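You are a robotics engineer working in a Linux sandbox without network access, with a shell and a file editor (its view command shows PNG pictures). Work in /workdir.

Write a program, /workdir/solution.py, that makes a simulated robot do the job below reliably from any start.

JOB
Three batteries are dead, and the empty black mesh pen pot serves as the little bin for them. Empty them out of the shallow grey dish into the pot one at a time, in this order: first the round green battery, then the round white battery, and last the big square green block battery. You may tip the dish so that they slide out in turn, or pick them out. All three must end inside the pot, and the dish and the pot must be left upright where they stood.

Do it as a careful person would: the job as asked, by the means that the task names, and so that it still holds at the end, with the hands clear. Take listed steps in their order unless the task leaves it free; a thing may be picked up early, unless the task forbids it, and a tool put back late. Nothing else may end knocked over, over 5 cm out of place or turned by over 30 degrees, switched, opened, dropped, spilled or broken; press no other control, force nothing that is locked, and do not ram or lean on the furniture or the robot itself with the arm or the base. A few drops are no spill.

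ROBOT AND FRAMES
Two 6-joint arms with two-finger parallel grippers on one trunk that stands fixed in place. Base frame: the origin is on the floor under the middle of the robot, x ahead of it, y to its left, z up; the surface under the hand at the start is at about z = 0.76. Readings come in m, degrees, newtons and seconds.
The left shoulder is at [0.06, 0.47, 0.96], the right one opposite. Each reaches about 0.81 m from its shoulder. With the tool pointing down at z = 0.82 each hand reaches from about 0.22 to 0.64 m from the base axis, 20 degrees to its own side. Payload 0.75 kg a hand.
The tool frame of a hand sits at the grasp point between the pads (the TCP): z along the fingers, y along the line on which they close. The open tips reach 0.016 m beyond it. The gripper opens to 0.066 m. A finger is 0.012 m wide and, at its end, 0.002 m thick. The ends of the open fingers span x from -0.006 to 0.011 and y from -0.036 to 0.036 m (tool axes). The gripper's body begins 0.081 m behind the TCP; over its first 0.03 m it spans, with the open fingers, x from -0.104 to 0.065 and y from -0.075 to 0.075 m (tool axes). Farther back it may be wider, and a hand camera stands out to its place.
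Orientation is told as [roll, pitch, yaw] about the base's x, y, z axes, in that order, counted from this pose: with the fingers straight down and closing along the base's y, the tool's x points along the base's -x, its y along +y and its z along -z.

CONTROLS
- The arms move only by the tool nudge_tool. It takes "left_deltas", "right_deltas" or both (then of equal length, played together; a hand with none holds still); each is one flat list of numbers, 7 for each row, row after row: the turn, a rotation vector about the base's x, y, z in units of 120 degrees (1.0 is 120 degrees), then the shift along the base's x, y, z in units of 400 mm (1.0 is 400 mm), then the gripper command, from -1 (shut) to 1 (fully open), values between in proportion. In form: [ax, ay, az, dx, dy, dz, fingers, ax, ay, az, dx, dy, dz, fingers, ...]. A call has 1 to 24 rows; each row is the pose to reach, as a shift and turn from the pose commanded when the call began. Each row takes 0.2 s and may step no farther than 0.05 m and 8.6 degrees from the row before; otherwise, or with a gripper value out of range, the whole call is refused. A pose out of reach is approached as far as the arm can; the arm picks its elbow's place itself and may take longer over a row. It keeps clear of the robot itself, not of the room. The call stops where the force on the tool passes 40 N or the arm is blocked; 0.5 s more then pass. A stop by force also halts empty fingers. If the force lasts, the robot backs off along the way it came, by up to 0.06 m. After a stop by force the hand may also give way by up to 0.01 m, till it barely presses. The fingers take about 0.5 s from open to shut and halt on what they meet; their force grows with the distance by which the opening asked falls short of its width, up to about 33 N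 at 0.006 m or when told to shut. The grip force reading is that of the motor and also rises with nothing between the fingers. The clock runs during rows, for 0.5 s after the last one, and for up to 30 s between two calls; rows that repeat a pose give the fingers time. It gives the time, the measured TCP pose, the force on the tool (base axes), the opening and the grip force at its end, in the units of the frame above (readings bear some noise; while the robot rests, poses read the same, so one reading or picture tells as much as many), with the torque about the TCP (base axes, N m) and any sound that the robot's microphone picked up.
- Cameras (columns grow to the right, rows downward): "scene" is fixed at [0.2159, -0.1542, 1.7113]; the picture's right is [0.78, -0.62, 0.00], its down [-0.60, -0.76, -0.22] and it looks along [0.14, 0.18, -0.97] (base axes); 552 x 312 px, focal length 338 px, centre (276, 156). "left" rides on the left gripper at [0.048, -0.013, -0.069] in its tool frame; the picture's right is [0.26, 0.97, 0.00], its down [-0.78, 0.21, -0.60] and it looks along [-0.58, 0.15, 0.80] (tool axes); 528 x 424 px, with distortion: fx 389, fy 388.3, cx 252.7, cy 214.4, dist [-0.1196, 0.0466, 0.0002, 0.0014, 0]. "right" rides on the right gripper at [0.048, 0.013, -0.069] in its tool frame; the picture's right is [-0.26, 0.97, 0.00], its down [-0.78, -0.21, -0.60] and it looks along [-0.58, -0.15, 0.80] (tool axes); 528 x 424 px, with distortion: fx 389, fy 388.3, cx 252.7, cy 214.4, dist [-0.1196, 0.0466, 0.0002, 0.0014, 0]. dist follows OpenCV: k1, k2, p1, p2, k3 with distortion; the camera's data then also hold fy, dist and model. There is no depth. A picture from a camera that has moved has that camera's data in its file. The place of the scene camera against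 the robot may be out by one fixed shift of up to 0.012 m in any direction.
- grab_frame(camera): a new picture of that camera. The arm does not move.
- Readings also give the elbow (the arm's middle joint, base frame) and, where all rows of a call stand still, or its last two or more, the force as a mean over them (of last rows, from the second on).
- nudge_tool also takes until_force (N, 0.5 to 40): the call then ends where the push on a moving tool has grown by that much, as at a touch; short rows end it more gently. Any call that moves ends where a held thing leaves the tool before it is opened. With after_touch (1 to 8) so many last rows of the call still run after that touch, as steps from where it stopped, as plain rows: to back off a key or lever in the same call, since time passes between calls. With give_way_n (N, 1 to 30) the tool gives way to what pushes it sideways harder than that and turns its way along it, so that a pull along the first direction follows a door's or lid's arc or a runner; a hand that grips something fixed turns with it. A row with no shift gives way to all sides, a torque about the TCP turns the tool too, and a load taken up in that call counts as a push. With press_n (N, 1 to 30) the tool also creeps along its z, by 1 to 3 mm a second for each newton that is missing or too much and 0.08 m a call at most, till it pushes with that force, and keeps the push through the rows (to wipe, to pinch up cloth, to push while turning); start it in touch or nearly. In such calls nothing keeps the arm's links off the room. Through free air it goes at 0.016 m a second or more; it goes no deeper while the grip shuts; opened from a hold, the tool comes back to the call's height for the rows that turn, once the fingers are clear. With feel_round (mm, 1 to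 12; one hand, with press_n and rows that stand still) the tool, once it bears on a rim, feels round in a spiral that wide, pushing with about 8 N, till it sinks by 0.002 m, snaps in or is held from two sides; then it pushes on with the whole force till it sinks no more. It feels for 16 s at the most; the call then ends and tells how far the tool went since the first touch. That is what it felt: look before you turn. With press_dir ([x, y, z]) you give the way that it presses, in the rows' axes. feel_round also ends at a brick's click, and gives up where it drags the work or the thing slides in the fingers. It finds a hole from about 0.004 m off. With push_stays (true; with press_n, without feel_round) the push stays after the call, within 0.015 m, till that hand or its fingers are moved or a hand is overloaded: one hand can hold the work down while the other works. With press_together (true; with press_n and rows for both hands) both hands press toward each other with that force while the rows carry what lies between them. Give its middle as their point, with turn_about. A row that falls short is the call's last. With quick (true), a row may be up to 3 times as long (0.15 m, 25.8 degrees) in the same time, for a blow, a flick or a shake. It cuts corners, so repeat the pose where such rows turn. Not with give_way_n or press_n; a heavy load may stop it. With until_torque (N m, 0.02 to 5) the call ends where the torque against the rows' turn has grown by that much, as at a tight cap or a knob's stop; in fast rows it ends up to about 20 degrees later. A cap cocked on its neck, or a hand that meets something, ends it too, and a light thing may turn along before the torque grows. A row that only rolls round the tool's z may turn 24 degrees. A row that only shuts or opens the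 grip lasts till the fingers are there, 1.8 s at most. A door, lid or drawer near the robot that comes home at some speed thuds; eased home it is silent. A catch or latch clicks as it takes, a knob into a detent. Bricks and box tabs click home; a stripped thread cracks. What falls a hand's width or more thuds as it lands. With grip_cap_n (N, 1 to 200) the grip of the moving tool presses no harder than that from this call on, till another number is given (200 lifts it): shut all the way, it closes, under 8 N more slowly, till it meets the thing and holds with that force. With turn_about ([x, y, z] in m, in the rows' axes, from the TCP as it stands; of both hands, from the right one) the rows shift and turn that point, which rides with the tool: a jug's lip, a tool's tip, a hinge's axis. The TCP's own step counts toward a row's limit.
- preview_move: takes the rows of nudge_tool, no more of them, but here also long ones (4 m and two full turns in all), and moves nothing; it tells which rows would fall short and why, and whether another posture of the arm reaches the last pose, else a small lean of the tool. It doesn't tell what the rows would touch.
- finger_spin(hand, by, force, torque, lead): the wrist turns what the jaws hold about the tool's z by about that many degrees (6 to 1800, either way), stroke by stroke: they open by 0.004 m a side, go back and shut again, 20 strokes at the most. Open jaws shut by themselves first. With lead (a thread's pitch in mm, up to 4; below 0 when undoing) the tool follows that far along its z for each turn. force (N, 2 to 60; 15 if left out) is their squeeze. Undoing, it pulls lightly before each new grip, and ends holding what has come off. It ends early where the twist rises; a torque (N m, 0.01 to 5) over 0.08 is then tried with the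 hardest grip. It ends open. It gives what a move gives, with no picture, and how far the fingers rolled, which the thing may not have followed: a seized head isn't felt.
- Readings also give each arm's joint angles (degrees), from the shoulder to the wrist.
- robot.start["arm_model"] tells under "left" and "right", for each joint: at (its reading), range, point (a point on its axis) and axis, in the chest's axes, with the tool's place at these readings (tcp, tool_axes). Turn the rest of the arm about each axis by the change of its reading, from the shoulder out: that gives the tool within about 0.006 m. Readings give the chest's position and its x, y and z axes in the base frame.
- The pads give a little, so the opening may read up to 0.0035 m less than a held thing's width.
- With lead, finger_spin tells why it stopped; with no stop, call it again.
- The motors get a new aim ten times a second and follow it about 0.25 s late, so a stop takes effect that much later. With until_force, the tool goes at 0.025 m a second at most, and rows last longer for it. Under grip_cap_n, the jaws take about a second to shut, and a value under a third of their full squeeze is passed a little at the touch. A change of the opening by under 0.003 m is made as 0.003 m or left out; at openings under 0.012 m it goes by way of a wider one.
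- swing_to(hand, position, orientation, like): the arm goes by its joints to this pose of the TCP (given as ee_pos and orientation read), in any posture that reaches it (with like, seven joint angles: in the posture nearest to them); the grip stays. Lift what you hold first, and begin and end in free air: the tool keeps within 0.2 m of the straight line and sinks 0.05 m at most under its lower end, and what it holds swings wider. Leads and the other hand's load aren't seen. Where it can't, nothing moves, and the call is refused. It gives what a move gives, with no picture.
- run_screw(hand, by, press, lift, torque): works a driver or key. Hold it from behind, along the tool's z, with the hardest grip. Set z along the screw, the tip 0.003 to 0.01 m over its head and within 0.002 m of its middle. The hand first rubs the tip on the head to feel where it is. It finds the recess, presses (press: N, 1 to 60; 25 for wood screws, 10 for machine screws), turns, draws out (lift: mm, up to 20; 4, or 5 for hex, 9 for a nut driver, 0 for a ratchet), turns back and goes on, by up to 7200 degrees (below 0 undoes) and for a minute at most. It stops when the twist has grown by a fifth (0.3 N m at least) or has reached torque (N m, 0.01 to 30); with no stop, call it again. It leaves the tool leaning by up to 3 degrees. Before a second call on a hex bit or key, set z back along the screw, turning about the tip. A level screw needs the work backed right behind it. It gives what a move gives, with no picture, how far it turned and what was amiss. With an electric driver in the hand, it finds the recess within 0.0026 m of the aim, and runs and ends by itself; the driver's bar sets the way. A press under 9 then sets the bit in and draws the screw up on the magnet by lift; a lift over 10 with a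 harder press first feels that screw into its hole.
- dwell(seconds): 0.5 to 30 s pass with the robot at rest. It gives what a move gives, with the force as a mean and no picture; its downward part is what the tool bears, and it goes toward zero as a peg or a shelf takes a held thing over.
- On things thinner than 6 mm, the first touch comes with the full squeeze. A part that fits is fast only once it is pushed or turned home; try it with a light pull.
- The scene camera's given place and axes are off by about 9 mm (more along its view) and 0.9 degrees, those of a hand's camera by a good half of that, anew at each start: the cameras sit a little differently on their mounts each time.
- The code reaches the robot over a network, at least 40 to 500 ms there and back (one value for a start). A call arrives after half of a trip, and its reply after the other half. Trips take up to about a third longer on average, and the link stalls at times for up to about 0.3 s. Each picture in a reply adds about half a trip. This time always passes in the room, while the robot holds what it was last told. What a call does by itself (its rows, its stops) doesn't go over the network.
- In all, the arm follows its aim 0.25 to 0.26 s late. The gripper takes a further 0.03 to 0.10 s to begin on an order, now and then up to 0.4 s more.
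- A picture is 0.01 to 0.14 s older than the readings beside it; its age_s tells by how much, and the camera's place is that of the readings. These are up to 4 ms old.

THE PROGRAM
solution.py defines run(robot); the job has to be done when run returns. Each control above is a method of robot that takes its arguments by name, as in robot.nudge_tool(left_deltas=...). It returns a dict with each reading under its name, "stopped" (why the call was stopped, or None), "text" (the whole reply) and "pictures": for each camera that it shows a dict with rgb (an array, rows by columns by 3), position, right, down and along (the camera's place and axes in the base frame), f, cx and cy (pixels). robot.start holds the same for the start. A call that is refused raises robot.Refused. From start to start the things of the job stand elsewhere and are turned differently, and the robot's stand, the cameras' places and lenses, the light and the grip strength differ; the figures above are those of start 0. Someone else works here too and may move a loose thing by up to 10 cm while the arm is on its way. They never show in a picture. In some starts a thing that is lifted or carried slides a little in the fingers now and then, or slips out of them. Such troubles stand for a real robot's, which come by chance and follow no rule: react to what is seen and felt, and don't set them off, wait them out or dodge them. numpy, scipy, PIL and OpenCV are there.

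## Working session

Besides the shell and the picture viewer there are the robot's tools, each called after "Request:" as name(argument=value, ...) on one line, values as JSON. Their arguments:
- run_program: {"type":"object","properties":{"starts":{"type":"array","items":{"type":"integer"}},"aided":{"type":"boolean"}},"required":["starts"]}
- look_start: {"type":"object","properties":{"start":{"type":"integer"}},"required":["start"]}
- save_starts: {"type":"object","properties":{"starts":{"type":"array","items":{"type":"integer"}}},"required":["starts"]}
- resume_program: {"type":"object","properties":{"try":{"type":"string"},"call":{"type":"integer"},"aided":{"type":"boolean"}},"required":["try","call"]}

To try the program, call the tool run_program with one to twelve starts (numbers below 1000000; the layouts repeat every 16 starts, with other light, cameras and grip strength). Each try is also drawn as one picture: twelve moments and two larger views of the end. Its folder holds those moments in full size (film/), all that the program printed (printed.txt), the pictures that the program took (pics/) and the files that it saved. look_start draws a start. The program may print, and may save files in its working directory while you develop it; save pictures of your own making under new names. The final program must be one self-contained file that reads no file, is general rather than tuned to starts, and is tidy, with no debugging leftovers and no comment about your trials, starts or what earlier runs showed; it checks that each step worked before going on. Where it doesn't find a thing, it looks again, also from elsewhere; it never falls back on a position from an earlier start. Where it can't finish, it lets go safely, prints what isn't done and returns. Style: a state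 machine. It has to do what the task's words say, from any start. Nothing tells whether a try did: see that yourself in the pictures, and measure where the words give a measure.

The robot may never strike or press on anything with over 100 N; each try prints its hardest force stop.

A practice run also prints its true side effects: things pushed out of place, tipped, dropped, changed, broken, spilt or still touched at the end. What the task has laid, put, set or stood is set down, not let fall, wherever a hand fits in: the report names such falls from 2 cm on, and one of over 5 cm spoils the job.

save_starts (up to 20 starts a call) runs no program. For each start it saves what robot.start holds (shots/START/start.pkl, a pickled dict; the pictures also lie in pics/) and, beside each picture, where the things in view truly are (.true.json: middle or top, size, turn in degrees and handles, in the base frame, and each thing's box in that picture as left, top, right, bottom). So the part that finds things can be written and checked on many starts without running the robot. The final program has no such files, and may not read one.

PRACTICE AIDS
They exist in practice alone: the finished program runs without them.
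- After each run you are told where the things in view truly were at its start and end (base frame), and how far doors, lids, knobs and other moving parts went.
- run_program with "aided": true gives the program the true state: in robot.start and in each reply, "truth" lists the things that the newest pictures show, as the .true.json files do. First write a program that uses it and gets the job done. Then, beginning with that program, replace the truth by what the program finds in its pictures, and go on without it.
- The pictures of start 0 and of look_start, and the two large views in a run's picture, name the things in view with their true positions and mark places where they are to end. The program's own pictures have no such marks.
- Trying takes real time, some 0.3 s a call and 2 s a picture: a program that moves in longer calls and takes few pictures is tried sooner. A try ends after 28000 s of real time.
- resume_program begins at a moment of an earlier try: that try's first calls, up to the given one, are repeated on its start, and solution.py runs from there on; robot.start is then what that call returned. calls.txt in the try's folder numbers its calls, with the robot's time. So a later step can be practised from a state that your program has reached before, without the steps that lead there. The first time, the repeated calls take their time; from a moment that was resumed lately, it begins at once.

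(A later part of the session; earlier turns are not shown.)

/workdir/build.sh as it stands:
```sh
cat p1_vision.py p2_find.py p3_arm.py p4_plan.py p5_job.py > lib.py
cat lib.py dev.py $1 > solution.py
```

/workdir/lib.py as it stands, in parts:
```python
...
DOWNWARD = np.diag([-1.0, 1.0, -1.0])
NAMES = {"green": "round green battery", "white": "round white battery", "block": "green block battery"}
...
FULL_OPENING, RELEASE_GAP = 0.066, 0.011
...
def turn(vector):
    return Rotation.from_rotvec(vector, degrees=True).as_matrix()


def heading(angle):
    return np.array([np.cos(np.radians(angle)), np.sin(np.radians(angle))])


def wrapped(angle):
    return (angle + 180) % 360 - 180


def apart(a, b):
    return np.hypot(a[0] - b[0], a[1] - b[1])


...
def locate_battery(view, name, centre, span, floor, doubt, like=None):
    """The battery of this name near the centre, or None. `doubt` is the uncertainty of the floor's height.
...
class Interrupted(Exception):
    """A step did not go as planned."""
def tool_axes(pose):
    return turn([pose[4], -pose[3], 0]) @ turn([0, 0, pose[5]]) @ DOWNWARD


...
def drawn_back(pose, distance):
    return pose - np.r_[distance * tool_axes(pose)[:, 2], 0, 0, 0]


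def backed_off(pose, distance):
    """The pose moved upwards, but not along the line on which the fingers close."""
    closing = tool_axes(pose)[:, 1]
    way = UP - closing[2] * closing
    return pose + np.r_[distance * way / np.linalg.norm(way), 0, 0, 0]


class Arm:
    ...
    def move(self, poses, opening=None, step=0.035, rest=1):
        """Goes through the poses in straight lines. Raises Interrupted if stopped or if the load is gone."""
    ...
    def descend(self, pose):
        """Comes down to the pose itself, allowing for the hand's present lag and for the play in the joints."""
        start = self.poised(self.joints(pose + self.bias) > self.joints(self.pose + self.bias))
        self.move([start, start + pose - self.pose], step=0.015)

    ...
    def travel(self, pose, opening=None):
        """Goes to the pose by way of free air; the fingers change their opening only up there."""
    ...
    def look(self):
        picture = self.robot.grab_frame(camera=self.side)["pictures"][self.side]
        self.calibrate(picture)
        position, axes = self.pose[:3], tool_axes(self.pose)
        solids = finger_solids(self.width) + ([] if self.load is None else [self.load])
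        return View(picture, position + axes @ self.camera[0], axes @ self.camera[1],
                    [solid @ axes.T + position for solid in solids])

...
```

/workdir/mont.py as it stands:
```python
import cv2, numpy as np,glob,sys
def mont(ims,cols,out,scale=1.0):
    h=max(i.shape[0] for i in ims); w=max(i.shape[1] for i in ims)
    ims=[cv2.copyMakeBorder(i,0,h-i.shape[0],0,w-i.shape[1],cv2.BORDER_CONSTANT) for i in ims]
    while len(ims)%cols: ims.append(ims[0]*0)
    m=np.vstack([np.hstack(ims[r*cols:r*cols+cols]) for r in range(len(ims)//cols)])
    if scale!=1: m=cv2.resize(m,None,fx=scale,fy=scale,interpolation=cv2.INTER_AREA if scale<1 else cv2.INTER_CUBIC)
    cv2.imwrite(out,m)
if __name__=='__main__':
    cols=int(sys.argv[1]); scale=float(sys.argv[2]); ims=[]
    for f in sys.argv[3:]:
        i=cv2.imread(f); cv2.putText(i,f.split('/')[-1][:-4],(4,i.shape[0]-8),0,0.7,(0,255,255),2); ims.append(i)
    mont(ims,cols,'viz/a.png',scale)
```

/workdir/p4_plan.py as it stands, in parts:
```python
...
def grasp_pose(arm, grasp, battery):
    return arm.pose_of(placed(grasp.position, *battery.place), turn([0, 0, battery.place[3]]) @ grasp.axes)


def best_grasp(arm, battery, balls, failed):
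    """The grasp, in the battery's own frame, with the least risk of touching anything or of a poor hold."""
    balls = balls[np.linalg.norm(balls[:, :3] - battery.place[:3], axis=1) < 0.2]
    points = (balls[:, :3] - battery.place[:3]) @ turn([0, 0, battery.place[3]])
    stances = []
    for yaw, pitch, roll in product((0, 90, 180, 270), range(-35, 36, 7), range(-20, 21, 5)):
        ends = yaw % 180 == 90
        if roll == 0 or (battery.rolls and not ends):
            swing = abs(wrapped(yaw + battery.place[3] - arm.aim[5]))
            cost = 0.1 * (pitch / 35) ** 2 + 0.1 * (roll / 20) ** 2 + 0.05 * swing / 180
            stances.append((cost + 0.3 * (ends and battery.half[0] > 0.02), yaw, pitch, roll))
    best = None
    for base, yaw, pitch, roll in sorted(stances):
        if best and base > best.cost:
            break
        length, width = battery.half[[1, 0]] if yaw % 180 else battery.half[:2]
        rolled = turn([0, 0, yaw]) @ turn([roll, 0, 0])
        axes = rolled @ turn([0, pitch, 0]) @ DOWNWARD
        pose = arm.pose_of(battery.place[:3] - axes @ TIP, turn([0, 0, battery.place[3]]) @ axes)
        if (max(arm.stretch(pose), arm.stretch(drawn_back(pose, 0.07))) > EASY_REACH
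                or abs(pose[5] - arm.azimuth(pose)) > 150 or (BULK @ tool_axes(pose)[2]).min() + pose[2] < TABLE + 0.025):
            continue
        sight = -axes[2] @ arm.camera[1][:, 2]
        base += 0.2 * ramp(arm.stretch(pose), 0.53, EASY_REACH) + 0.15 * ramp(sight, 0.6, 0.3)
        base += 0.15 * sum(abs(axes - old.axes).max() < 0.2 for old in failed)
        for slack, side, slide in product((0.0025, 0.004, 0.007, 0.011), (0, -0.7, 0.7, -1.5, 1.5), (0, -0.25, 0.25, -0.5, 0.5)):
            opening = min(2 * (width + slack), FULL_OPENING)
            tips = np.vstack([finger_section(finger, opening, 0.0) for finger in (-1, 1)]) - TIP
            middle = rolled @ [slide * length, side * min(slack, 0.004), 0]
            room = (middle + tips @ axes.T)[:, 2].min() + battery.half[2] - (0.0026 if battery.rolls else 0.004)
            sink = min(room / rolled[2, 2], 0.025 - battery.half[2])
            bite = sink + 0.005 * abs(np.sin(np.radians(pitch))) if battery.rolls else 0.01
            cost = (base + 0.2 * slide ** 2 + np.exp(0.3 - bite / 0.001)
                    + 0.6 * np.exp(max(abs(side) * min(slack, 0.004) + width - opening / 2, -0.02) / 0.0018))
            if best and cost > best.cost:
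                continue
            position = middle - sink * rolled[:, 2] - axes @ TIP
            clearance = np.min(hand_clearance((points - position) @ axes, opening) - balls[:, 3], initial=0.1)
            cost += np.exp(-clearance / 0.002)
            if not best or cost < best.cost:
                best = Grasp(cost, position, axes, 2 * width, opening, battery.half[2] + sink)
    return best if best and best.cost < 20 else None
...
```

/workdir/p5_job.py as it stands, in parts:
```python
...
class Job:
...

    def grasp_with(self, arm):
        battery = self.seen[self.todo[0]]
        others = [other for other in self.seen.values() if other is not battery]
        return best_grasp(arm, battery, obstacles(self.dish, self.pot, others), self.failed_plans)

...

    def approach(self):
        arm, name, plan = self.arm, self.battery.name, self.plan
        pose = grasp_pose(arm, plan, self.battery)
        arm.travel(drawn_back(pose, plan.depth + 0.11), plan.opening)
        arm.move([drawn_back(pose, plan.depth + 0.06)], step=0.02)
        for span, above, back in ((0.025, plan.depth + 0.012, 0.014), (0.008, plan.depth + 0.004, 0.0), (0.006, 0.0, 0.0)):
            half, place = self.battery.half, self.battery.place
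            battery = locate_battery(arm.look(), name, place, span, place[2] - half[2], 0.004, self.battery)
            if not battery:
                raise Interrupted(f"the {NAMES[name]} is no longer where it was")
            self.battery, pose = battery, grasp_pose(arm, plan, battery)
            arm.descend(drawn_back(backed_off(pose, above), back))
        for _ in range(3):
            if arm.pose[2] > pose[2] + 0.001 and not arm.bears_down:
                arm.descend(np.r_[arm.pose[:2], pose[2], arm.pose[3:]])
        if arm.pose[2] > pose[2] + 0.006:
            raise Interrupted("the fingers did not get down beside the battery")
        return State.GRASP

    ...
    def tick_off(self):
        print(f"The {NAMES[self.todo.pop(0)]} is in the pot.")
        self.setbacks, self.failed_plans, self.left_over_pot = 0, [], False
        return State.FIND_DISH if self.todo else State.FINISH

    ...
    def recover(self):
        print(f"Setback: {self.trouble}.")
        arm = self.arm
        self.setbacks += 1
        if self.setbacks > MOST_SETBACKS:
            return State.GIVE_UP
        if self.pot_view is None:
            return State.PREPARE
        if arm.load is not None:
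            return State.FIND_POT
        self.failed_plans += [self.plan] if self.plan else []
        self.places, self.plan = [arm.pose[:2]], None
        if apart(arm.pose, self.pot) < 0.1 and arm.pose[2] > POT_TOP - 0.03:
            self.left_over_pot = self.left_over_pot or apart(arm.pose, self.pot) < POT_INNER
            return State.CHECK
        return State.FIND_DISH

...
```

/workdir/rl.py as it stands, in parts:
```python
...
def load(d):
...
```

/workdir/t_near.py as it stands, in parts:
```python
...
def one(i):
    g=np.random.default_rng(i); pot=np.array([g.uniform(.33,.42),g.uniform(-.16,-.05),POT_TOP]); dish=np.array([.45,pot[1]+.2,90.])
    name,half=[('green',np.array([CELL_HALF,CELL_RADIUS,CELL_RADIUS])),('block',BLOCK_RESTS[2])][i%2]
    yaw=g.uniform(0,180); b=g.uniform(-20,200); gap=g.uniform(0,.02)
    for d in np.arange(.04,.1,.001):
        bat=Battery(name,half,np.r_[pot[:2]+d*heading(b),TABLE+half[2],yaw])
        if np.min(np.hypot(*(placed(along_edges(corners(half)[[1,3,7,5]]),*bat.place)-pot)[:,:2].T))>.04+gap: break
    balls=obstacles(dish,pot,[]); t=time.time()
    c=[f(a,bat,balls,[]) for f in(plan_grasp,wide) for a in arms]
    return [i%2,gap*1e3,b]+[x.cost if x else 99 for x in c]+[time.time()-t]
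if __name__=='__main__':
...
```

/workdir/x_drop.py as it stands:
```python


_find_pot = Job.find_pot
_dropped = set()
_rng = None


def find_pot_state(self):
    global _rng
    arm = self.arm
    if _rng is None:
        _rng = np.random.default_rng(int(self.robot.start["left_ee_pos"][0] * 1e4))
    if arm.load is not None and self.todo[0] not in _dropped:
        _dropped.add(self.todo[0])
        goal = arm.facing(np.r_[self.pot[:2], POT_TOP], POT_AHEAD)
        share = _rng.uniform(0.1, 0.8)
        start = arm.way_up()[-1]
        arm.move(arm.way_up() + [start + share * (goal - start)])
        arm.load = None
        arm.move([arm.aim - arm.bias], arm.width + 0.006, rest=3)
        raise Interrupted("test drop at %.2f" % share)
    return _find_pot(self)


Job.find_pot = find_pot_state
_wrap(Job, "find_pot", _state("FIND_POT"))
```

```bash
cd /workdir; python3 ana.py 'runs/014_start147' | grep "APPROACH.*Interr" | cut -c1-3,75-160; python3 show.py 147:97,100,86 155:114,124 153:28
```

```text
100r where it was') cost 0.23 open 36 axes [90.  0. 35.] half [ 7.2  7.2 25.4] at [425.  
116r where it was') cost 0.42 open 36 axes [90.  0. 35.] half [ 7.2  7.2 25.4] at [426.2 
144r where it was') cost 0.39 open 36 axes [-90.  -0. -28.] half [ 7.2  7.2 25.4] at [425
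154r where it was') cost 0.54 open 36 axes [-90.  -0. -28.] half [ 7.2  7.2 25.4] at [424
164r where it was') cost 0.55 open 36 axes [90.  0. 35.] half [ 7.2  7.2 25.4] at [425.2 
180r where it was') cost 0.72 open 36 axes [90.  0. 35.] half [ 7.2  7.2 25.4] at [426.2 
212r where it was') cost 0.69 open 36 axes [-90.  -0. -28.] half [ 7.2  7.2 25.4] at [421
220r where it was') cost 0.84 open 36 axes [-90.  -0. -28.] half [ 7.2  7.2 25.4] at [425
230r where it was') cost 0.85 open 36 axes [90.  0. 35.] half [ 7.2  7.2 25.4] at [425.1 
246r where it was') cost 1.01 open 36 axes [90.  0. 35.] half [ 7.2  7.2 25.4] at [426.9 
```

View /workdir/viz/a.png

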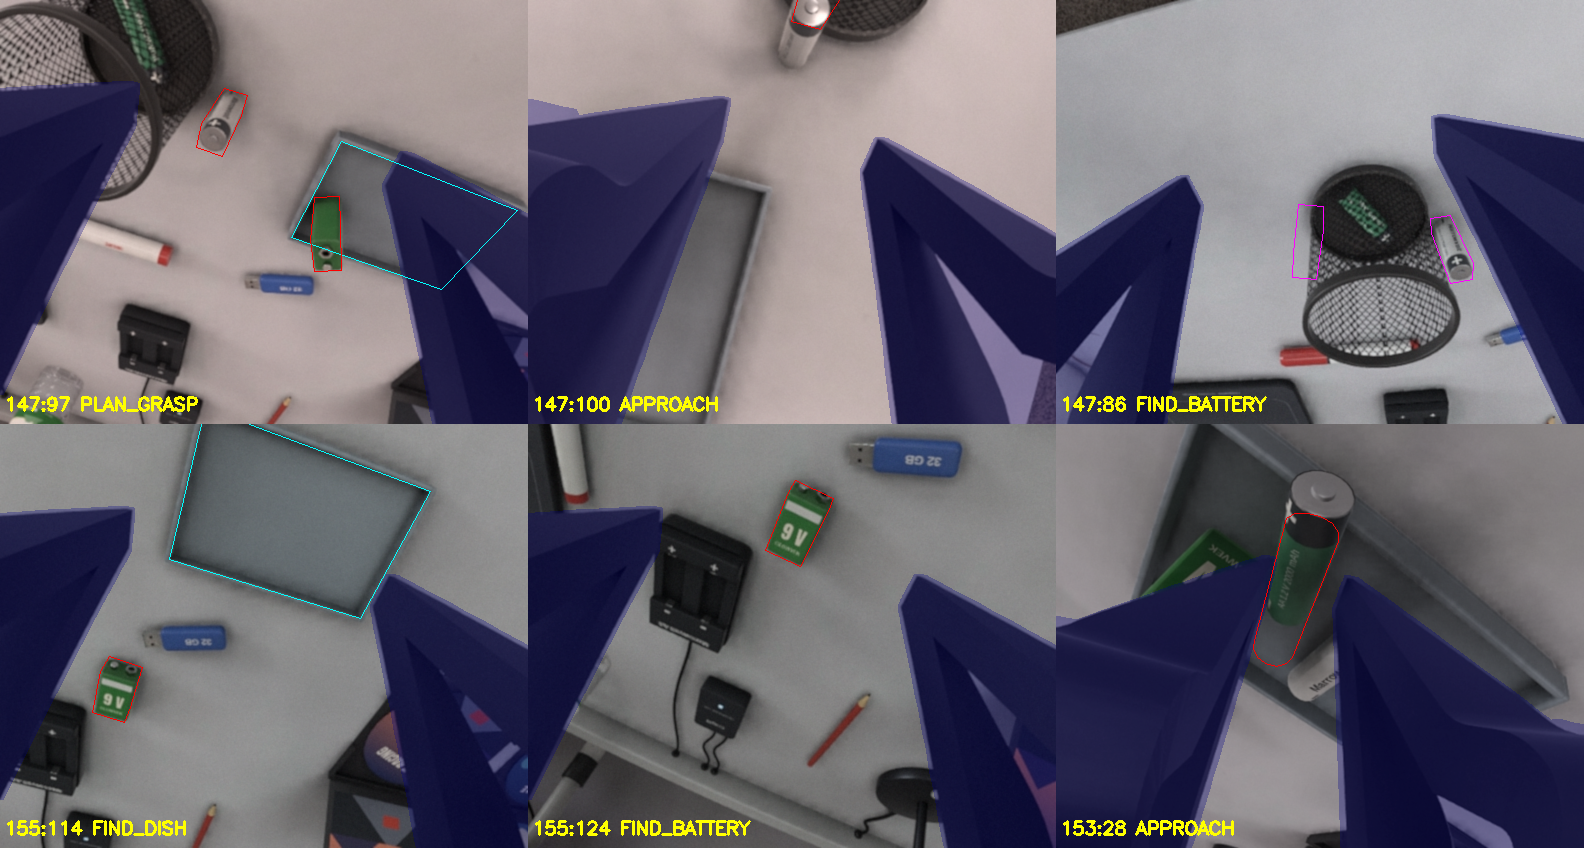

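```bash
cd /workdir; python3 - <<'E'
s=open('p4_plan.py').read()
a=s.index('    for yaw, pitch, roll in product((0, 90'); b=s.index('    best = None')
s=s[:a]+'''    for yaw, pitch, roll in product((0, 90, 180, 270), range(-49, 50, 7), range(-20, 21, 5)):
        ends = yaw % 180 == 90 and battery.half[0] > 0.02
        askew = roll != 0 and (ends or not battery.rolls)
        swing = abs(wrapped(yaw + battery.place[3] - arm.aim[5]))
        cost = 0.1 * (pitch / 35) ** 2 + 0.1 * (roll / 20) ** 2 + 0.05 * swing / 180
        stances.append((cost + 0.3 * ends + 0.6 * (abs(pitch) > 35) + askew * (0.6 + abs(roll) / 20), yaw, pitch, roll, askew))
'''+s[b:]
s=s.replace("for base, yaw, pitch, roll in sorted(stances):","for base, yaw, pitch, roll, askew in sorted(stances):")
s=s.replace('''        rolled = turn([0, 0, yaw]) @ turn([roll, 0, 0])
''','''        across = abs(heading(roll)) @ [width, battery.half[2]] if askew else width
        rolled = turn([0, 0, yaw]) @ turn([roll, 0, 0])
''')
s=s.replace("opening = min(2 * (width + slack), FULL_OPENING)","opening = min(2 * (across + slack), FULL_OPENING)")
s=s.replace("min(slack, 0.004) + width - opening / 2","min(slack, 0.004) + across - opening / 2")
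open('p4_plan.py','w').write(s)

s=open('p5_job.py').read()
a=s.index('    def approach(self):'); b=s.index('        for _ in range(3):')
s=s[:a]+'''    def approach(self):
        arm, plan = self.arm, self.plan
        pose = grasp_pose(arm, plan, self.battery)
        arm.travel(drawn_back(pose, plan.depth + 0.11), plan.opening)
        for aside in (0.0, 0.018):
            arm.move([drawn_back(pose, plan.depth + 0.06) + np.r_[aside * tool_axes(pose)[:, 0], 0, 0, 0]], step=0.02)
            if in_sight := self.track(0.025):
                break
        for above, back in ((plan.depth + 0.012, 0.014), (plan.depth + 0.004, 0.0), (0.0, 0.0)):
            if not in_sight:
                raise Interrupted(f"the {NAMES[self.battery.name]} is no longer where it was")
            pose = grasp_pose(arm, plan, self.battery)
            arm.descend(drawn_back(backed_off(pose, above), back))
            in_sight = above and self.track(0.007)
'''+s[b:]
s=s.replace('''    def grasp_with(self, arm):''','''    def track(self, span):
        """Looks at the present battery again and notes where it is now. Tells if it showed."""
        name, half, place, _ = self.battery
        found = locate_battery(self.arm.look(), name, place, span, place[2] - half[2], 0.004, self.battery)
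        self.battery = found or self.battery
        return found is not None

    def grasp_with(self, arm):''')
s=s.replace('''        self.places, self.plan = [arm.pose[:2]], None
''','''        self.places, self.plan = [arm.pose[:2]] + ([self.battery.place[:2]] if self.battery else []), None
''')
s=s.replace('''        self.setbacks, self.failed_plans, self.left_over_pot = 0, [], False
''','''        self.setbacks, self.failed_plans, self.battery, self.plan, self.left_over_pot = 0, [], None, None, False
''')
open('p5_job.py','w').write(s)
E
sh build.sh x_drop.py; python3 --version; python3 - <<'E'
from rl import *
L,D=load('runs/014_start155'); last=None
for k,e in L:
    if k=='picture':
        t=e['T'].get('marker pen')
        if t and (last is None or apart(t['centre'],last)>.002): print(e['call'],t['centre'],t['yaw']); last=t['centre']
    if k=='state' and e['error']: print(e['call'],e['error'][:40]) if e['call']<116 else 0
E
sed -i "s/^ns=dict(vars(lib)).*/wide=best_grasp/; s/^src=.*//; s/f in(plan_grasp,wide)/f in(best_grasp,)/; s/for x in c\]+\[time/for x in c*2]+[time/" t_near.py; time python3 t_near.py
```

```text
Python 3.13.15
3 [0.515, -0.1, 0.769] -82.0
20 Interrupted('test drop at 0.47')
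56 Interrupted('test drop at 0.35')
70 Interrupted('the battery slipped out of 
70 Interrupted('the battery slipped out of 
112 Interrupted('test drop at 0.32')
114 [0.568, -0.155, 0.769] -177.0
114 Interrupted('the fingers cannot get at t
0 1.5 left 0.7 either 1.0 wide left 0.7 wide either 1.0
0 5 left 0.75 either 1.0 wide left 0.75 wide either 1.0
0 20 left 0.775 either 1.0 wide left 0.775 wide either 1.0
1 1.5 left 0.625 either 0.775 wide left 0.625 wide either 0.775
1 5 left 0.825 either 0.975 wide left 0.825 wide either 0.975
1 20 left 0.825 either 1.0 wide left 0.825 wide either 1.0
[[ 1.   15.72 28.98 99.   17.65 99.   17.65  0.74]]
1.3458688259124756
real	0m23.175s
user	0m43.195s
sys	0m0.079s
```

Request:
run_program(starts=[147,155,161,165,168,175], aided=true)

```text
start 147: the program ran to its end; ended at 273 s after 190 calls; force stops 0; side effects: none; picture: runs/015_start147/film.png
truly, at the start (base frame, m): green rechargeable battery middle [0.469, 0.09, 0.77], turned -90.0 degrees; pen pot middle [0.404, -0.116, 0.809], turned -134.0 degrees; white rechargeable battery middle [0.469, 0.053, 0.77], turned -90.0 degrees; block battery middle [0.484, 0.009, 0.787], turned -153.0 degrees; battery dish middle [0.47, 0.05, 0.766], turned -90.0 degrees; marker pen middle [0.565, -0.15, 0.769], turned -82.0 degrees; usb stick middle [0.57, 0.01, 0.764], turned -70.0 degrees; racing game disc middle [0.61, 0.235, 0.764], turned -113.0 degrees; racing game case middle [0.614, 0.235, 0.764], turned -93.0 degrees
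truly, at the end (base frame, m): green rechargeable battery middle [0.395, -0.112, 0.771], turned 10.0 degrees; pen pot middle [0.404, -0.118, 0.809], turned -133.0 degrees; white rechargeable battery middle [0.421, -0.128, 0.771], turned 151.0 degrees; block battery middle [0.406, -0.121, 0.787], turned 22.0 degrees
truly, parts that move: racing game case lid turns from 0 (shut) to 115 (open) degrees: 115 at the start, 115 to 115 on the way, 115 at the end; puzzle game case lid turns from 0 (shut) to 115 (open) degrees: 108 at the start, 108 to 108 on the way, 108 at the end; microphone talk button slides from 0 (shut) to 1 (open) mm: -0 at the start, -0 to -0 on the way, -0 at the end
Setback: test drop at 0.71.
The round green battery is in the pot.
Setback: test drop at 0.76.
The round white battery is in the pot.
Setback: test drop at 0.29.
Setback: the green block battery is no longer where it was.
Setback: the green block battery is no longer where it was.
Setback: the green block battery is no longer where it was.
Setback: the green block battery is no longer where it was.
Setback: the green block battery is no longer where it was.
The green block battery is in the pot.

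start 155: the program ran to its end; ended at 177 s after 115 calls; force stops 0; side effects: none; picture: runs/015_start155/film.png
truly, at the start (base frame, m): green rechargeable battery middle [0.419, 0.142, 0.77], turned -90.0 degrees; pen pot middle [0.339, -0.191, 0.809], turned 86.0 degrees; white rechargeable battery middle [0.419, 0.105, 0.77], turned -90.0 degrees; block battery middle [0.451, 0.052, 0.787], turned 88.0 degrees; battery dish middle [0.42, 0.099, 0.766], turned -90.0 degrees; usb stick middle [0.52, 0.06, 0.764], turned -70.0 degrees; marker pen middle [0.515, -0.1, 0.769], turned -82.0 degrees; racing game disc middle [0.56, 0.285, 0.764], turned -113.0 degrees; racing game case middle [0.564, 0.285, 0.764], turned -93.0 degrees; racing game case lid middle [0.659, 0.28, 0.83], turned to 115.0 degrees (shut 0.0, open 115.0)
truly, at the end (base frame, m): green rechargeable battery middle [0.356, -0.184, 0.771], turned -163.0 degrees; pen pot middle [0.338, -0.19, 0.809], turned 85.0 degrees; white rechargeable battery middle [0.319, -0.194, 0.771], turned -166.0 degrees; block battery middle [0.34, -0.197, 0.778], turned 16.0 degrees; mug middle [0.53, -0.48, 0.807], turned -120.0 degrees; puzzle game disc middle [0.552, 0.432, 0.764], turned -84.0 degrees
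truly, parts that move: racing game case lid turns from 0 (shut) to 115 (open) degrees: 115 at the start, 115 to 115 on the way, 115 at the end; puzzle game case lid turns from 0 (shut) to 115 (open) degrees: 108 at the start, 108 to 108 on the way, 108 at the end; microphone talk button slides from 0 (shut) to 1 (open) mm: -0 at the start, -0 to -0 on the way, -0 at the end
Setback: test drop at 0.47.
The round green battery is in the pot.
Setback: the battery slipped out of the fingers.
The round white battery is in the pot.
Setback: test drop at 0.32.
The green block battery is in the pot.

start 161: the program ran to its end; ended at 369 s after 231 calls; force stops 0; side effects: racing case was pushed out of place; picture: runs/015_start161/film.png
truly, at the start (base frame, m): green rechargeable battery middle [0.419, 0.142, 0.77], turned -90.0 degrees; pen pot middle [0.389, -0.049, 0.809], turned 108.0 degrees; white rechargeable battery middle [0.419, 0.105, 0.77], turned -90.0 degrees; block battery middle [0.412, 0.047, 0.787], turned 177.0 degrees; marker pen middle [0.515, -0.1, 0.769], turned -82.0 degrees; battery dish middle [0.42, 0.099, 0.766], turned -90.0 degrees; usb stick middle [0.52, 0.06, 0.764], turned -70.0 degrees; racing game disc middle [0.56, 0.285, 0.764], turned -113.0 degrees; racing game case middle [0.564, 0.285, 0.764], turned -93.0 degrees; battery charger middle [0.67, -0.04, 0.773], turned -90.0 degrees; gamepad charging plate middle [0.64, -0.27, 0.766], turned -90.0 degrees; racing game case lid middle [0.659, 0.28, 0.83], turned to 115.0 degrees (shut 0.0, open 115.0)
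truly, at the end (base frame, m): green rechargeable battery middle [0.368, -0.06, 0.771], turned 2.0 degrees; pen pot middle [0.386, -0.057, 0.809], turned 109.0 degrees; white rechargeable battery middle [0.391, -0.044, 0.778], turned -88.0 degrees; block battery middle [0.592, -0.017, 0.769], turned 146.0 degrees; mug middle [0.53, -0.48, 0.807], turned -120.0 degrees
truly, parts that move: racing game case lid turns from 0 (shut) to 115 (open) degrees: 115 at the start, 107.3 to 115 on the way, 107.3 at the end; puzzle game case lid turns from 0 (shut) to 115 (open) degrees: 108 at the start, 108 to 108 on the way, 108 at the end; microphone talk button slides from 0 (shut) to 1 (open) mm: -0 at the start, -0 to -0 on the way, -0 at the end
Setback: test drop at 0.46.
Setback: the fingers did not get down beside the battery.
Setback: the fingers did not get down beside the battery.
The round green battery is in the pot.
Setback: test drop at 0.38.
The round white battery is in the pot.
Setback: test drop at 0.77.
Setback: the battery slipped out of the fingers.
Setback: the battery slipped out of the fingers.
Setback: the fingers cannot get at the green block battery.
Setback: the fingers cannot get at the green block battery.
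Setback: the fingers cannot get at the green block battery.
Setback: the fingers cannot get at the green block battery.
Setback: the fingers cannot get at the green block battery.
Setback: the fingers cannot get at the green block battery.
Setback: the fingers cannot get at the green block battery.
Setback: the fingers cannot get at the green block battery.
Not done, because the fingers cannot get at the green block battery: green block battery.

start 165: the program ran to its end; ended at 292 s after 180 calls; force stops 0; side effects: none; picture: runs/015_start165/film.png
truly, at the start (base frame, m): green rechargeable battery middle [0.469, 0.188, 0.77], turned -90.0 degrees; pen pot middle [0.369, -0.118, 0.809], turned 152.0 degrees; white rechargeable battery middle [0.469, 0.151, 0.77], turned -90.0 degrees; block battery middle [0.482, 0.102, 0.787], turned -90.0 degrees; battery dish middle [0.47, 0.15, 0.766], turned -90.0 degrees; marker pen middle [0.565, -0.05, 0.769], turned -82.0 degrees; usb stick middle [0.57, 0.11, 0.764], turned -70.0 degrees
truly, at the end (base frame, m): green rechargeable battery middle [0.384, -0.121, 0.771], turned -24.0 degrees; pen pot middle [0.369, -0.117, 0.809], turned 151.0 degrees; white rechargeable battery middle [0.364, -0.107, 0.771], turned 158.0 degrees; block battery middle [0.618, 0.008, 0.773], turned -81.0 degrees; mug middle [0.58, -0.43, 0.807], turned -120.0 degrees
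truly, parts that move: racing game case lid turns from 0 (shut) to 115 (open) degrees: 115 at the start, 115 to 115 on the way, 115 at the end; puzzle game case lid turns from 0 (shut) to 115 (open) degrees: 108 at the start, 108 to 108 on the way, 108 at the end; microphone talk button slides from 0 (shut) to 1 (open) mm: -0 at the start, -0 to -0 on the way, -0 at the end; flying game case lid turns from 0 (shut) to 115 (open) degrees: 112 at the start, 112 to 112 on the way, 112 at the end
Setback: test drop at 0.15.
The round green battery is in the pot.
Setback: test drop at 0.17.
The round white battery is in the pot.
Setback: test drop at 0.43.
Setback: the fingers cannot get at the green block battery.
Setback: the fingers cannot get at the green block battery.
Setback: the fingers cannot get at the green block battery.
Setback: the fingers cannot get at the green block battery.
Setback: the fingers cannot get at the green block battery.
Setback: the fingers cannot get at the green block battery.
Setback: the fingers cannot get at the green block battery.
Setback: the fingers cannot get at the green block battery.
Setback: the fingers cannot get at the green block battery.
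Setback: the fingers cannot get at the green block battery.
Not done, because the fingers cannot get at the green block battery: green block battery.

start 168: the program ran to its end; ended at 278 s after 165 calls; force stops 0; side effects: racing case tipped; racing disc tipped; racing case was pushed out of place; racing disc was pushed out of place; picture: runs/015_start168/film.png
truly, at the start (base frame, m): green rechargeable battery middle [0.419, 0.14, 0.77], turned -90.0 degrees; pen pot middle [0.365, -0.136, 0.809], turned -144.0 degrees; white rechargeable battery middle [0.419, 0.103, 0.77], turned -90.0 degrees; block battery middle [0.399, 0.059, 0.787], turned -37.0 degrees; marker pen middle [0.515, -0.1, 0.769], turned -82.0 degrees; battery dish middle [0.42, 0.1, 0.766], turned -90.0 degrees; usb stick middle [0.52, 0.06, 0.764], turned -70.0 degrees; racing game disc middle [0.56, 0.285, 0.764], turned -113.0 degrees; racing game case middle [0.564, 0.285, 0.764], turned -93.0 degrees; battery charger middle [0.67, -0.04, 0.773], turned -90.0 degrees; gamepad charging plate middle [0.64, -0.27, 0.766], turned -90.0 degrees; racing game case lid middle [0.659, 0.28, 0.83], turned to 115.0 degrees (shut 0.0, open 115.0)
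truly, at the end (base frame, m): green rechargeable battery middle [0.359, -0.148, 0.771], turned 48.0 degrees; pen pot middle [0.366, -0.138, 0.809], turned -145.0 degrees; white rechargeable battery middle [0.462, 0.027, 0.767], turned -89.0 degrees; mug middle [0.53, -0.48, 0.807], turned -120.0 degrees
truly, parts that move: racing game case lid turns from 0 (shut) to 115 (open) degrees: 115 at the start, 95.3 to 115 on the way, 95.3 at the end; puzzle game case lid turns from 0 (shut) to 115 (open) degrees: 108 at the start, 108 to 108 on the way, 108 at the end; microphone talk button slides from 0 (shut) to 1 (open) mm: -0 at the start, -0 to -0 on the way, -0 at the end; flying game case lid turns from 0 (shut) to 115 (open) degrees: 112 at the start, 112 to 112 on the way, 112 at the end; laptop accent key slides from 0 (shut) to 1 (open) mm: -0 at the start, -0 to -0 on the way, -0 at the end; laptop escape key slides from 0 (shut) to 1 (open) mm: -0 at the start, -0 to -0 on the way, -0 at the end; laptop tab key slides from 0 (shut) to 1 (open) mm: -0 at the start, -0 to -0 on the way, -0 at the end
Setback: test drop at 0.57.
The round green battery is in the pot.
Setback: test drop at 0.19.
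Setback: the battery slipped out of the fingers.
Setback: the battery slipped out of the fingers.
Not done, because the dish was not found: round white battery, green block battery.

start 175: the program ran to its end; ended at 186 s after 124 calls; force stops 0; side effects: none; picture: runs/015_start175/film.png
truly, at the start (base frame, m): green rechargeable battery middle [0.469, 0.09, 0.77], turned -90.0 degrees; pen pot middle [0.445, -0.095, 0.809], turned -88.0 degrees; white rechargeable battery middle [0.469, 0.053, 0.77], turned -90.0 degrees; block battery middle [0.49, 0.01, 0.787], turned 69.0 degrees; battery dish middle [0.47, 0.05, 0.766], turned -90.0 degrees; usb stick middle [0.57, 0.01, 0.764], turned -70.0 degrees; racing game disc middle [0.61, 0.235, 0.764], turned -113.0 degrees; racing game case middle [0.614, 0.235, 0.764], turned -93.0 degrees; racing game case lid middle [0.709, 0.23, 0.83], turned to 115.0 degrees (shut 0.0, open 115.0); marker pen middle [0.565, -0.15, 0.769], turned -82.0 degrees
truly, at the end (base frame, m): green rechargeable battery middle [0.442, -0.091, 0.771], turned -149.0 degrees; pen pot middle [0.445, -0.095, 0.809], turned -88.0 degrees; white rechargeable battery middle [0.432, -0.11, 0.771], turned 48.0 degrees; block battery middle [0.461, -0.086, 0.777], turned -48.0 degrees
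truly, parts that move: racing game case lid turns from 0 (shut) to 115 (open) degrees: 115 at the start, 115 to 115 on the way, 115 at the end; puzzle game case lid turns from 0 (shut) to 115 (open) degrees: 108 at the start, 108 to 108 on the way, 108 at the end; microphone talk button slides from 0 (shut) to 1 (open) mm: -0 at the start, -0 to -0 on the way, -0 at the end
Setback: test drop at 0.66.
The round green battery is in the pot.
Setback: test drop at 0.45.
The round white battery is in the pot.
Setback: test drop at 0.80.
The green block battery is in the pot.
```

```bash
cd /workdir; python3 ana.py 'runs/015_start168' 60 130 | cut -c1-210 | grep -v "desc miss" | head -44; cat > t_grips.py <<'E'
from rl import *
for d in sorted(sum((glob.glob(g) for g in sys.argv[1].split(',')),[])):
    L,D=load(d); prev=None; grip=None
    for k,e in L:
        if k=='move':
            prev=e
            if e['error'] and 'slipped' in e['error']: print(d[5:],'grip',grip,'slip call',e['call'],(e['reading']['stopped'] or '')[:18],(e['pose']*[1e3,1e3,1e3,1,1,1]).round())
        if k=='state' and e['name']=='GRASP': grip=(prev['call'],e['todo'][0],prev['side'][0],round(prev['width']*1e3,1),round(e['plan'][3]*1e3,1),round(float(e['plan'][0]),2),Rotation.from_matrix(e['plan'][2]@DOWNWARD).as_euler('ZXY',degrees=True).round().tolist())
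E
python3 t_grips.py 'runs/009*,runs/01*'
```

```text
== runs/015_start168
  61 pic white 0.50/1.00/0.83 
  63 pic white 0.50/1.00/0.69 
64 APPROACH left -> GRASP  cost 0.22 open 36 axes [180.   0. -14.] half [25.4  7.2  7.2] at [531.2 108.5 767.3 202. ]
  66 move Interrupted('the battery slipped out of the fingers') [528.  98. 915.  12.   5.  26.] stopped in row 7 (left hand): the held thing left the tool; the commanded pose is now the measured one
66 FIND_POT left -> None Interrupted('the battery slipped out of the fingers') 
66 FIND_POT left -> None Interrupted('the battery slipped out of the fingers') 
  68 pic dish 0.54/0.72/0.99 white 0.00/0.26/1.00 block 0.36/0.48/1.00  [white->[0.522, 0.208, 0.767] 87 119]
  70 pic dish 0.15/0.13/1.00 white 0.50/0.88/0.84 block 0.08/0.00/0.00 
  73 pic white 0.50/1.00/0.87 
  75 pic white 0.50/1.00/0.80 
  77 pic white 0.50/1.00/0.78 area 0 
79 APPROACH left -> GRASP  cost 0.16 open 36 axes [180.   0. -28.] half [25.4  7.2  7.2] at [524.9 210.4 765.2 174.9]
  81 move Interrupted('the battery slipped out of the fingers') [386. -81. 982.  15. -24. 103.] None
81 FIND_POT left -> None Interrupted('the battery slipped out of the fingers') 
81 FIND_POT left -> None Interrupted('the battery slipped out of the fingers') 
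  83 pic pot 0.52/1.00/0.93 area 0  [white->[0.462, 0.027, 0.767] -89 160] [block->[0.391, 0.067, 0.787] -72 0]
  85 pic pot 0.43/0.84/0.65 area 0 
  87 pic pot 0.45/0.91/0.92 area 0 
  89 pic dish 0.10/1.00/0.38 white 0.50/1.00/0.34 block 0.00/0.00/0.00 
  91 pic dish 0.15/0.57/0.60 white 0.50/0.82/0.35 block 0.18/0.00/0.00 
  93 pic dish 0.02/0.42/0.05 white 0.50/1.00/0.83 block 0.00/0.00/0.00 
  95 pic dish 0.14/0.00/0.00 white 0.50/0.53/0.00 block 0.00/0.00/0.00 
  97 pic dish 0.13/0.01/0.00 white 0.39/0.34/0.00 block 0.15/0.00/0.00 
  99 pic dish 0.14/0.00/0.00 white 0.50/0.89/0.26 block 0.18/0.00/0.00 
  101 pic dish 0.14/0.00/0.00 white 0.50/1.00/0.28 block 0.06/0.00/0.00 
  103 pic dish 0.13/0.00/0.00 white 0.50/0.82/0.30 block 0.00/0.00/0.00 
  105 pic dish 0.14/0.00/0.00 white 0.00/0.47/0.43 block 0.15/0.02/0.00 
  107 pic dish 0.14/0.00/0.00 white 0.50/0.57/0.22 block 0.14/0.08/0.00 
  110 pic dish 0.05/0.30/0.13 white 0.50/0.87/0.48 block 0.07/0.00/0.00 
  112 pic dish 0.14/0.00/0.00 white 0.50/1.00/0.41 block 0.14/0.05/0.00 
  115 pic dish 0.14/0.00/0.00 white 0.50/0.64/0.23 block 0.09/0.00/0.00 
  118 pic dish 0.12/0.00/0.00 white 0.08/0.79/0.76 block 0.00/0.00/0.00 
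  121 pic dish 0.14/0.00/0.00 white 0.00/0.02/0.00 block 0.13/0.00/0.00 
  123 pic dish 0.13/0.00/0.00 white 0.50/1.00/0.32 block 0.00/0.00/0.00 
  126 pic dish 0.14/0.00/0.00 white 0.50/0.93/0.28 block 0.14/0.00/0.00 
  128 pic dish 0.14/0.00/0.00 white 0.50/0.63/0.46 block 0.00/0.00/0.00 
  130 pic dish 0.14/0.00/0.00 white 0.50/0.80/0.18 block 0.09/0.00/0.00 Traceback (most recent call last):
  File "/workdir/t_grips.py", line 3, in <module>
    L,D=load(d); prev=None; grip=None
        ~~~~^^^
  File "/workdir/rl.py", line 6, in load
    D=pickle.load(open(d+'/log.pkl','rb')); L=D['log']; T={KEY.get(t['name'],t['name']):t for t in D['truth'] or []}
                  ~~~~^^^^^^^^^^^^^^^^^^^
FileNotFoundError: [Errno 2] No such file or directory: 'runs/010_start133/log.pkl'
```

```bash
cd /workdir; python3 t_grips.py 'runs/009*,runs/01[1-5]*'; python3 show.py 168:68,70,89,91,93,110; python3 - <<'E'
from rl import *
L,D=load('runs/015_start168')
for k,e in L:
    if k=='state' and e['call']<95 and e['name'] in('FIND_DISH','FIND_BATTERY'): print(e['call'],e['name'],e['dish']*[1e3,1e3,1])
    if k=='picture' and 'pose' in e and 66<e['call']<92: print(e['call'],e['pose']*[1e3,1e3,1e3,1,1,1],[ (f[0]*[1e3,1e3,1,1,1,1e3]) for n,t in e['fits'] if n=='dish' for s,h,f in t])
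E
```

```text
013_start160 grip (84, 'white', 'l', 12.9, np.float64(14.3), 0.22, [-0.0, 0.0, 28.0]) slip call 85 stopped in row 6 ( [ 461.  148.  896.   28.    1. -183.]
013_start160 grip (97, 'white', 'l', 12.6, np.float64(14.3), 0.44, [-0.0, 0.0, 35.0]) slip call 98 stopped in row 9 ( [ 456.   83.  932.   33.   -5. -187.]
014_start150 grip (30, 'green', 'l', 12.8, np.float64(14.3), 0.22, [180.0, -5.0, -14.0]) slip call 31 stopped in row 6 ( [403.  74. 907.  10.   7.  56.]
014_start155 grip (69, 'white', 'l', 12.6, np.float64(14.3), 0.23, [180.0, -5.0, 0.0]) slip call 70 stopped in row 6 ( [397.  11. 904.   3.  -2.  29.]
015_start155 grip (54, 'white', 'l', 12.6, np.float64(14.3), 0.03, [180.0, 0.0, -7.0]) slip call 55 stopped in row 6 ( [428. 105. 902.   7.  -1.  -3.]
015_start161 grip (141, 'block', 'l', 47.5, np.float64(45.6), 0.71, [-90.0, 0.0, -35.0]) slip call 142 stopped in row 7 ( [465.   1. 911.  12. -33. -74.]
015_start161 grip (164, 'block', 'l', 16.3, np.float64(17.4), 1.87, [180.0, 15.0, -14.0]) slip call 165 stopped in row 9 ( [ 437.   -8.  932.    1.  -19. -160.]
015_start168 grip (65, 'white', 'l', 12.5, np.float64(14.3), 0.22, [180.0, 0.0, -14.0]) slip call 66 stopped in row 7 ( [528.  98. 915.  12.   5.  26.]
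015_start168 grip (80, 'white', 'l', 14.3, np.float64(14.3), 0.16, [180.0, 0.0, -28.0]) slip call 81  [386. -81. 982.  15. -24. 103.]
8 FIND_DISH [421.6 101.   87.7]
8 FIND_BATTERY [421.6 101.   87.7]
21 FIND_DISH [422.1 100.3  87.7]
21 FIND_BATTERY [422.1 100.3  87.7]
43 FIND_DISH [423.  100.2  87.8]
43 FIND_BATTERY [423.  100.2  87.8]
56 FIND_DISH [421.4  99.2  87.2]
56 FIND_BATTERY [421.4  99.2  87.2]
68 [414.7  85.5 909.7  -0.7   0.3   0.4] [array([421. , 100.8,  87.2,   1. ,   0.3,  -1. ])]
68 FIND_DISH [421.  100.8  87.2]
70 [487.2 100.2 923.8   2.6  -2.8   0.1] [array([423.2, 101.5,  87.6,   1.2,   1.7,   1.6])]
70 FIND_BATTERY [421.  100.8  87.2]
70 FIND_BATTERY [421.  100.8  87.2]
73 [486.  218.3 852.4  27.3  -3.7  -6.2] []
75 [513.3 212.2 810.3  28.   -2.9  -5.5] []
77 [520.  212.3 791.4  27.9  -2.4  -5.1] []
83 [ 351.4 -152.6 1007.4   21.3  -37.3  103.3] []
85 [ 316.6 -124.7  984.5   18.5  -33.9  101.6] []
87 [ 394.1 -122.9 1006.2   23.3  -34.4  107.5] []
89 [386.9  98.7 915.9  -0.4  -0.5   0.4] [array([435.2, 144.6, 176.4,  -3.9,  -3.2, -24.5])]
91 [405.7 118.7 913.1  -0.6  -0.3   0.4] [array([397. , 126.8, 177.7,  -0.3,  -0.9,  -4.5])]
```

View /workdir/viz/a.png

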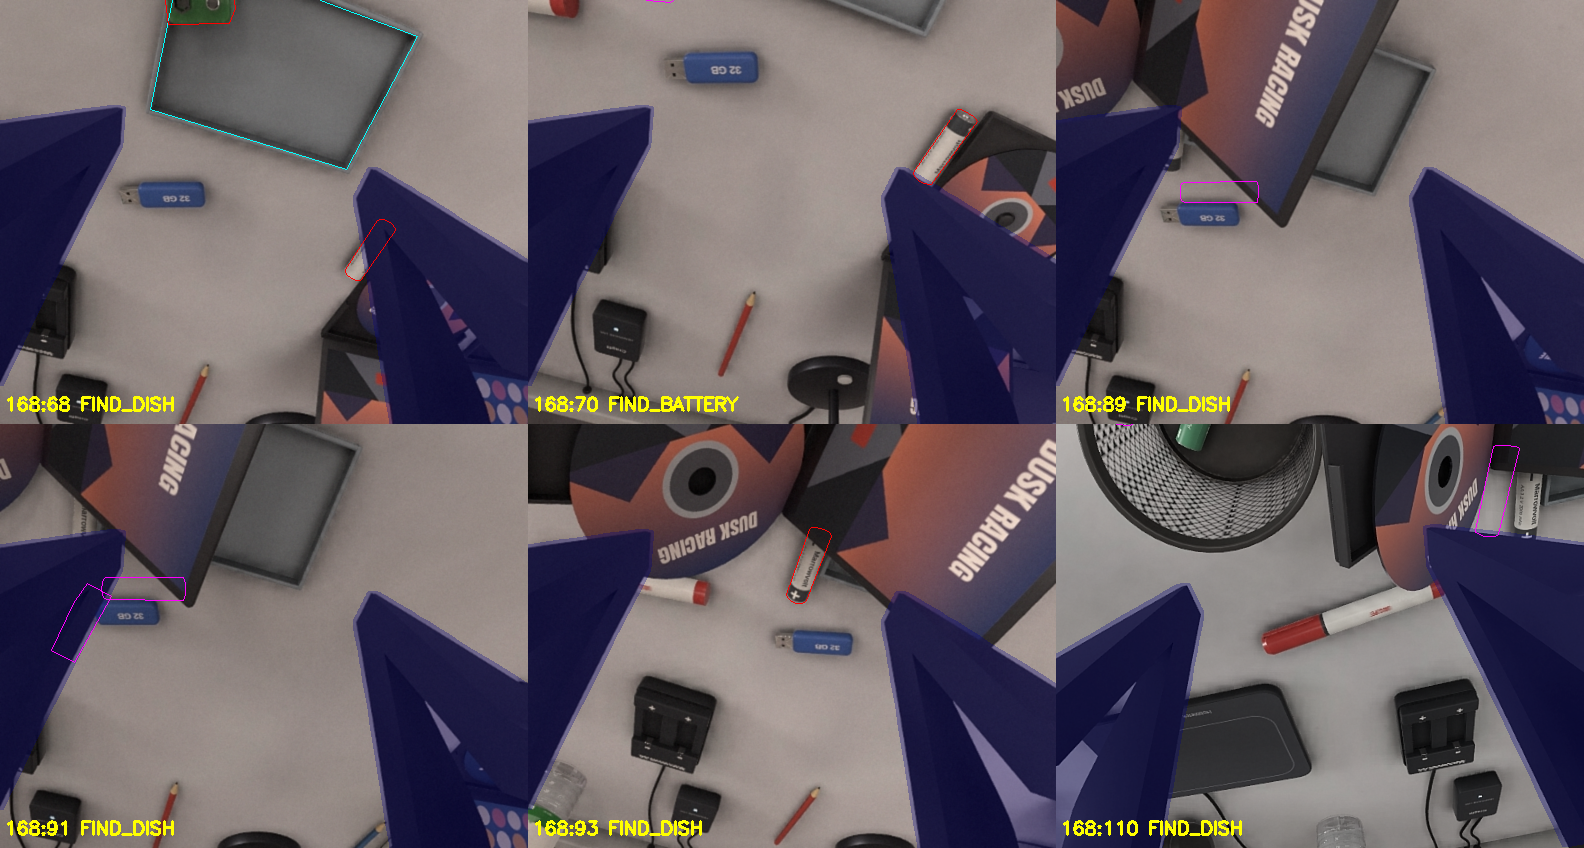

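```bash
cd /workdir; python3 ana.py 'runs/015_start161' 18 60 | cut -c1-200 | grep -E "APPROACH|->\[|Fz (8|9|1[0-9])"; python3 - <<'E'
from rl import *
L,D=load('runs/015_start161'); last={}
for k,e in L:
    if k=='picture':
        for n in('racing game case','racing game case lid'):
            t=e['T'].get(n)
            if t and (n not in last or apart(t['centre'],last[n])>.003): print(e['call'],n,t['centre']); last[n]=t['centre']
    if k=='move' and e['pose'][0]>.47 and e['pose'][1]>.12: print('   move',e['call'],(e['pose']*[1e3,1e3,1e3,1,1,1]).round(),e['state']['name'])
E
python3 ana.py 'runs/015_start147' 118 170 | cut -c1-200 | grep -E "APPROACH|->\[|pic block"
```

```text
  21 pic dish 0.54/0.91/0.82 green 0.50/0.64/0.93 white 0.50/1.00/0.78 block 0.45/0.77/0.95  [green->[0.501, 0.204, 0.767] 64 37] [white->[0.417, 0.152, 0.77] -90 15] [block->[0.41, 0.045, 0.787] -178
  31 desc miss [ 1.5 -2.6  7.4  0.7 -0.3 -0.2] Fz 10.9 
31 APPROACH left -> None Interrupted('the fingers did not get down beside the battery') cost 0.02 open 36 axes [-0.  0.  0.] half [25.4  7.2  7.2] at [503.2 206.8 764.2 337.3]
  44 desc miss [ 3.1 -2.2  7.6  1.  -0.5  0.2] Fz 10.6 
44 APPROACH left -> None Interrupted('the fingers did not get down beside the battery') cost 0.04 open 36 axes [ -0.   0. -14.] half [25.4  7.2  7.2] at [504.5 206.5 761.9 337.3]
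  57 desc miss [ 1.2 -0.6  2.6  0.6  0.1 -0.1] Fz 8.1 
  58 desc miss [ 1.4 -1.   2.5  0.2 -0.2 -0.2] Fz 10.1 
58 APPROACH left -> GRASP  cost 0.16 open 36 axes [ -0.   0. -28.] half [25.4  7.2  7.2] at [508.1 206.8 760.7 337.1]
3 racing game case [0.564, 0.285, 0.764]
3 racing game case lid [0.659, 0.28, 0.83]
   move 24 [500. 213. 894.  -0.  -0. -22.] APPROACH
   move 25 [503. 211. 848.   0.  -1. -22.] APPROACH
   move 27 [505. 207. 813.   0.  -0. -23.] APPROACH
   move 29 [502. 206. 789.  -0.   0. -23.] APPROACH
   move 31 [508. 203. 783.   1.  -0. -23.] APPROACH
   move 32 [513. 200. 917.   0.   0. -23.] FIND_DISH
34 racing game case [0.568, 0.283, 0.764]
34 racing game case lid [0.663, 0.279, 0.83]
   move 38 [481. 220. 846.  13.  -6. -23.] APPROACH
   move 40 [498. 212. 806.  12.  -5. -23.] APPROACH
   move 42 [504. 207. 789.  13.  -5. -23.] APPROACH
   move 44 [507. 205. 782.  14.  -6. -23.] APPROACH
   move 45 [511. 202. 918.  13.  -6. -23.] FIND_DISH
47 racing game case [0.571, 0.282, 0.764]
   move 53 [498. 212. 804.  26. -11. -22.] APPROACH
   move 55 [503. 210. 786.  26. -11. -22.] APPROACH
   move 57 [505. 208. 777.  26. -11. -23.] APPROACH
   move 58 [506. 207. 777.  27. -11. -23.] APPROACH
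   move 59 [508. 205. 778.  27. -11. -23.] GRASP
62 racing game case [0.582, 0.219, 0.764]
72 racing game case lid [0.656, 0.176, 0.834]
  118 pic block 0.35/0.69/0.37 
118 APPROACH left -> None Interrupted('the green block battery is no longer where it was') cost 0.85 open 22 axes [180.   0. -35.] half [13.1  8.7 22.8] at [450.2 -55.3 785.1 142.3]
  124 pic block 0.33/0.85/0.27 
  126 pic block 0.29/0.45/0.52 
  128 pic block 0.23/0.45/0.74 area 0 
128 APPROACH left -> None Interrupted('the green block battery is no longer where it was') cost 1.05 open 22 axes [180.   0. -35.] half [13.1  8.7 22.8] at [437.5 -70.4 785.9 147.2]
  140 pic block 0.33/0.82/0.35 
  142 pic block 0.29/0.46/0.52 
  144 pic block 0.20/0.48/0.67 area 0 
144 APPROACH left -> None Interrupted('the green block battery is no longer where it was') cost 1.16 open 22 axes [180.   0. -35.] half [13.1  8.7 22.8] at [437.9 -71.4 785.2 147.2]
  156 pic block 0.31/0.75/0.30 
  158 pic block 0.30/0.44/0.50 
  160 pic block 0.16/0.64/0.28 area 0 
160 APPROACH left -> None Interrupted('the green block battery is no longer where it was') cost 1.23 open 25 axes [180.   0. -35.] half [13.1  8.7 22.8] at [437.7 -70.6 785.4 147. ]
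```

```bash
cd /workdir; python3 show.py 161:21,30,56 147:115,118,126; python3 ana.py 'runs/015_start147' 104 117 | cut -c1-200 | grep -E "\->\[|pic "
```

```text
  105 pic dish 0.69/0.91/0.92 block 0.49/0.71/0.69  [block->[0.454, -0.061, 0.769] -128 90]
  108 pic block 0.32/0.85/0.31 
  110 pic block 0.34/0.63/0.38 
  113 pic dish 0.65/0.87/0.91 block 0.63/0.84/0.71 
  116 pic block 0.31/0.84/0.31 Traceback (most recent call last):
  File "/workdir/show.py", line 20, in <module>
    else: ims.append(draw(P[int(c)],d))
                          ~^^^^^^^^
KeyError: 115
```

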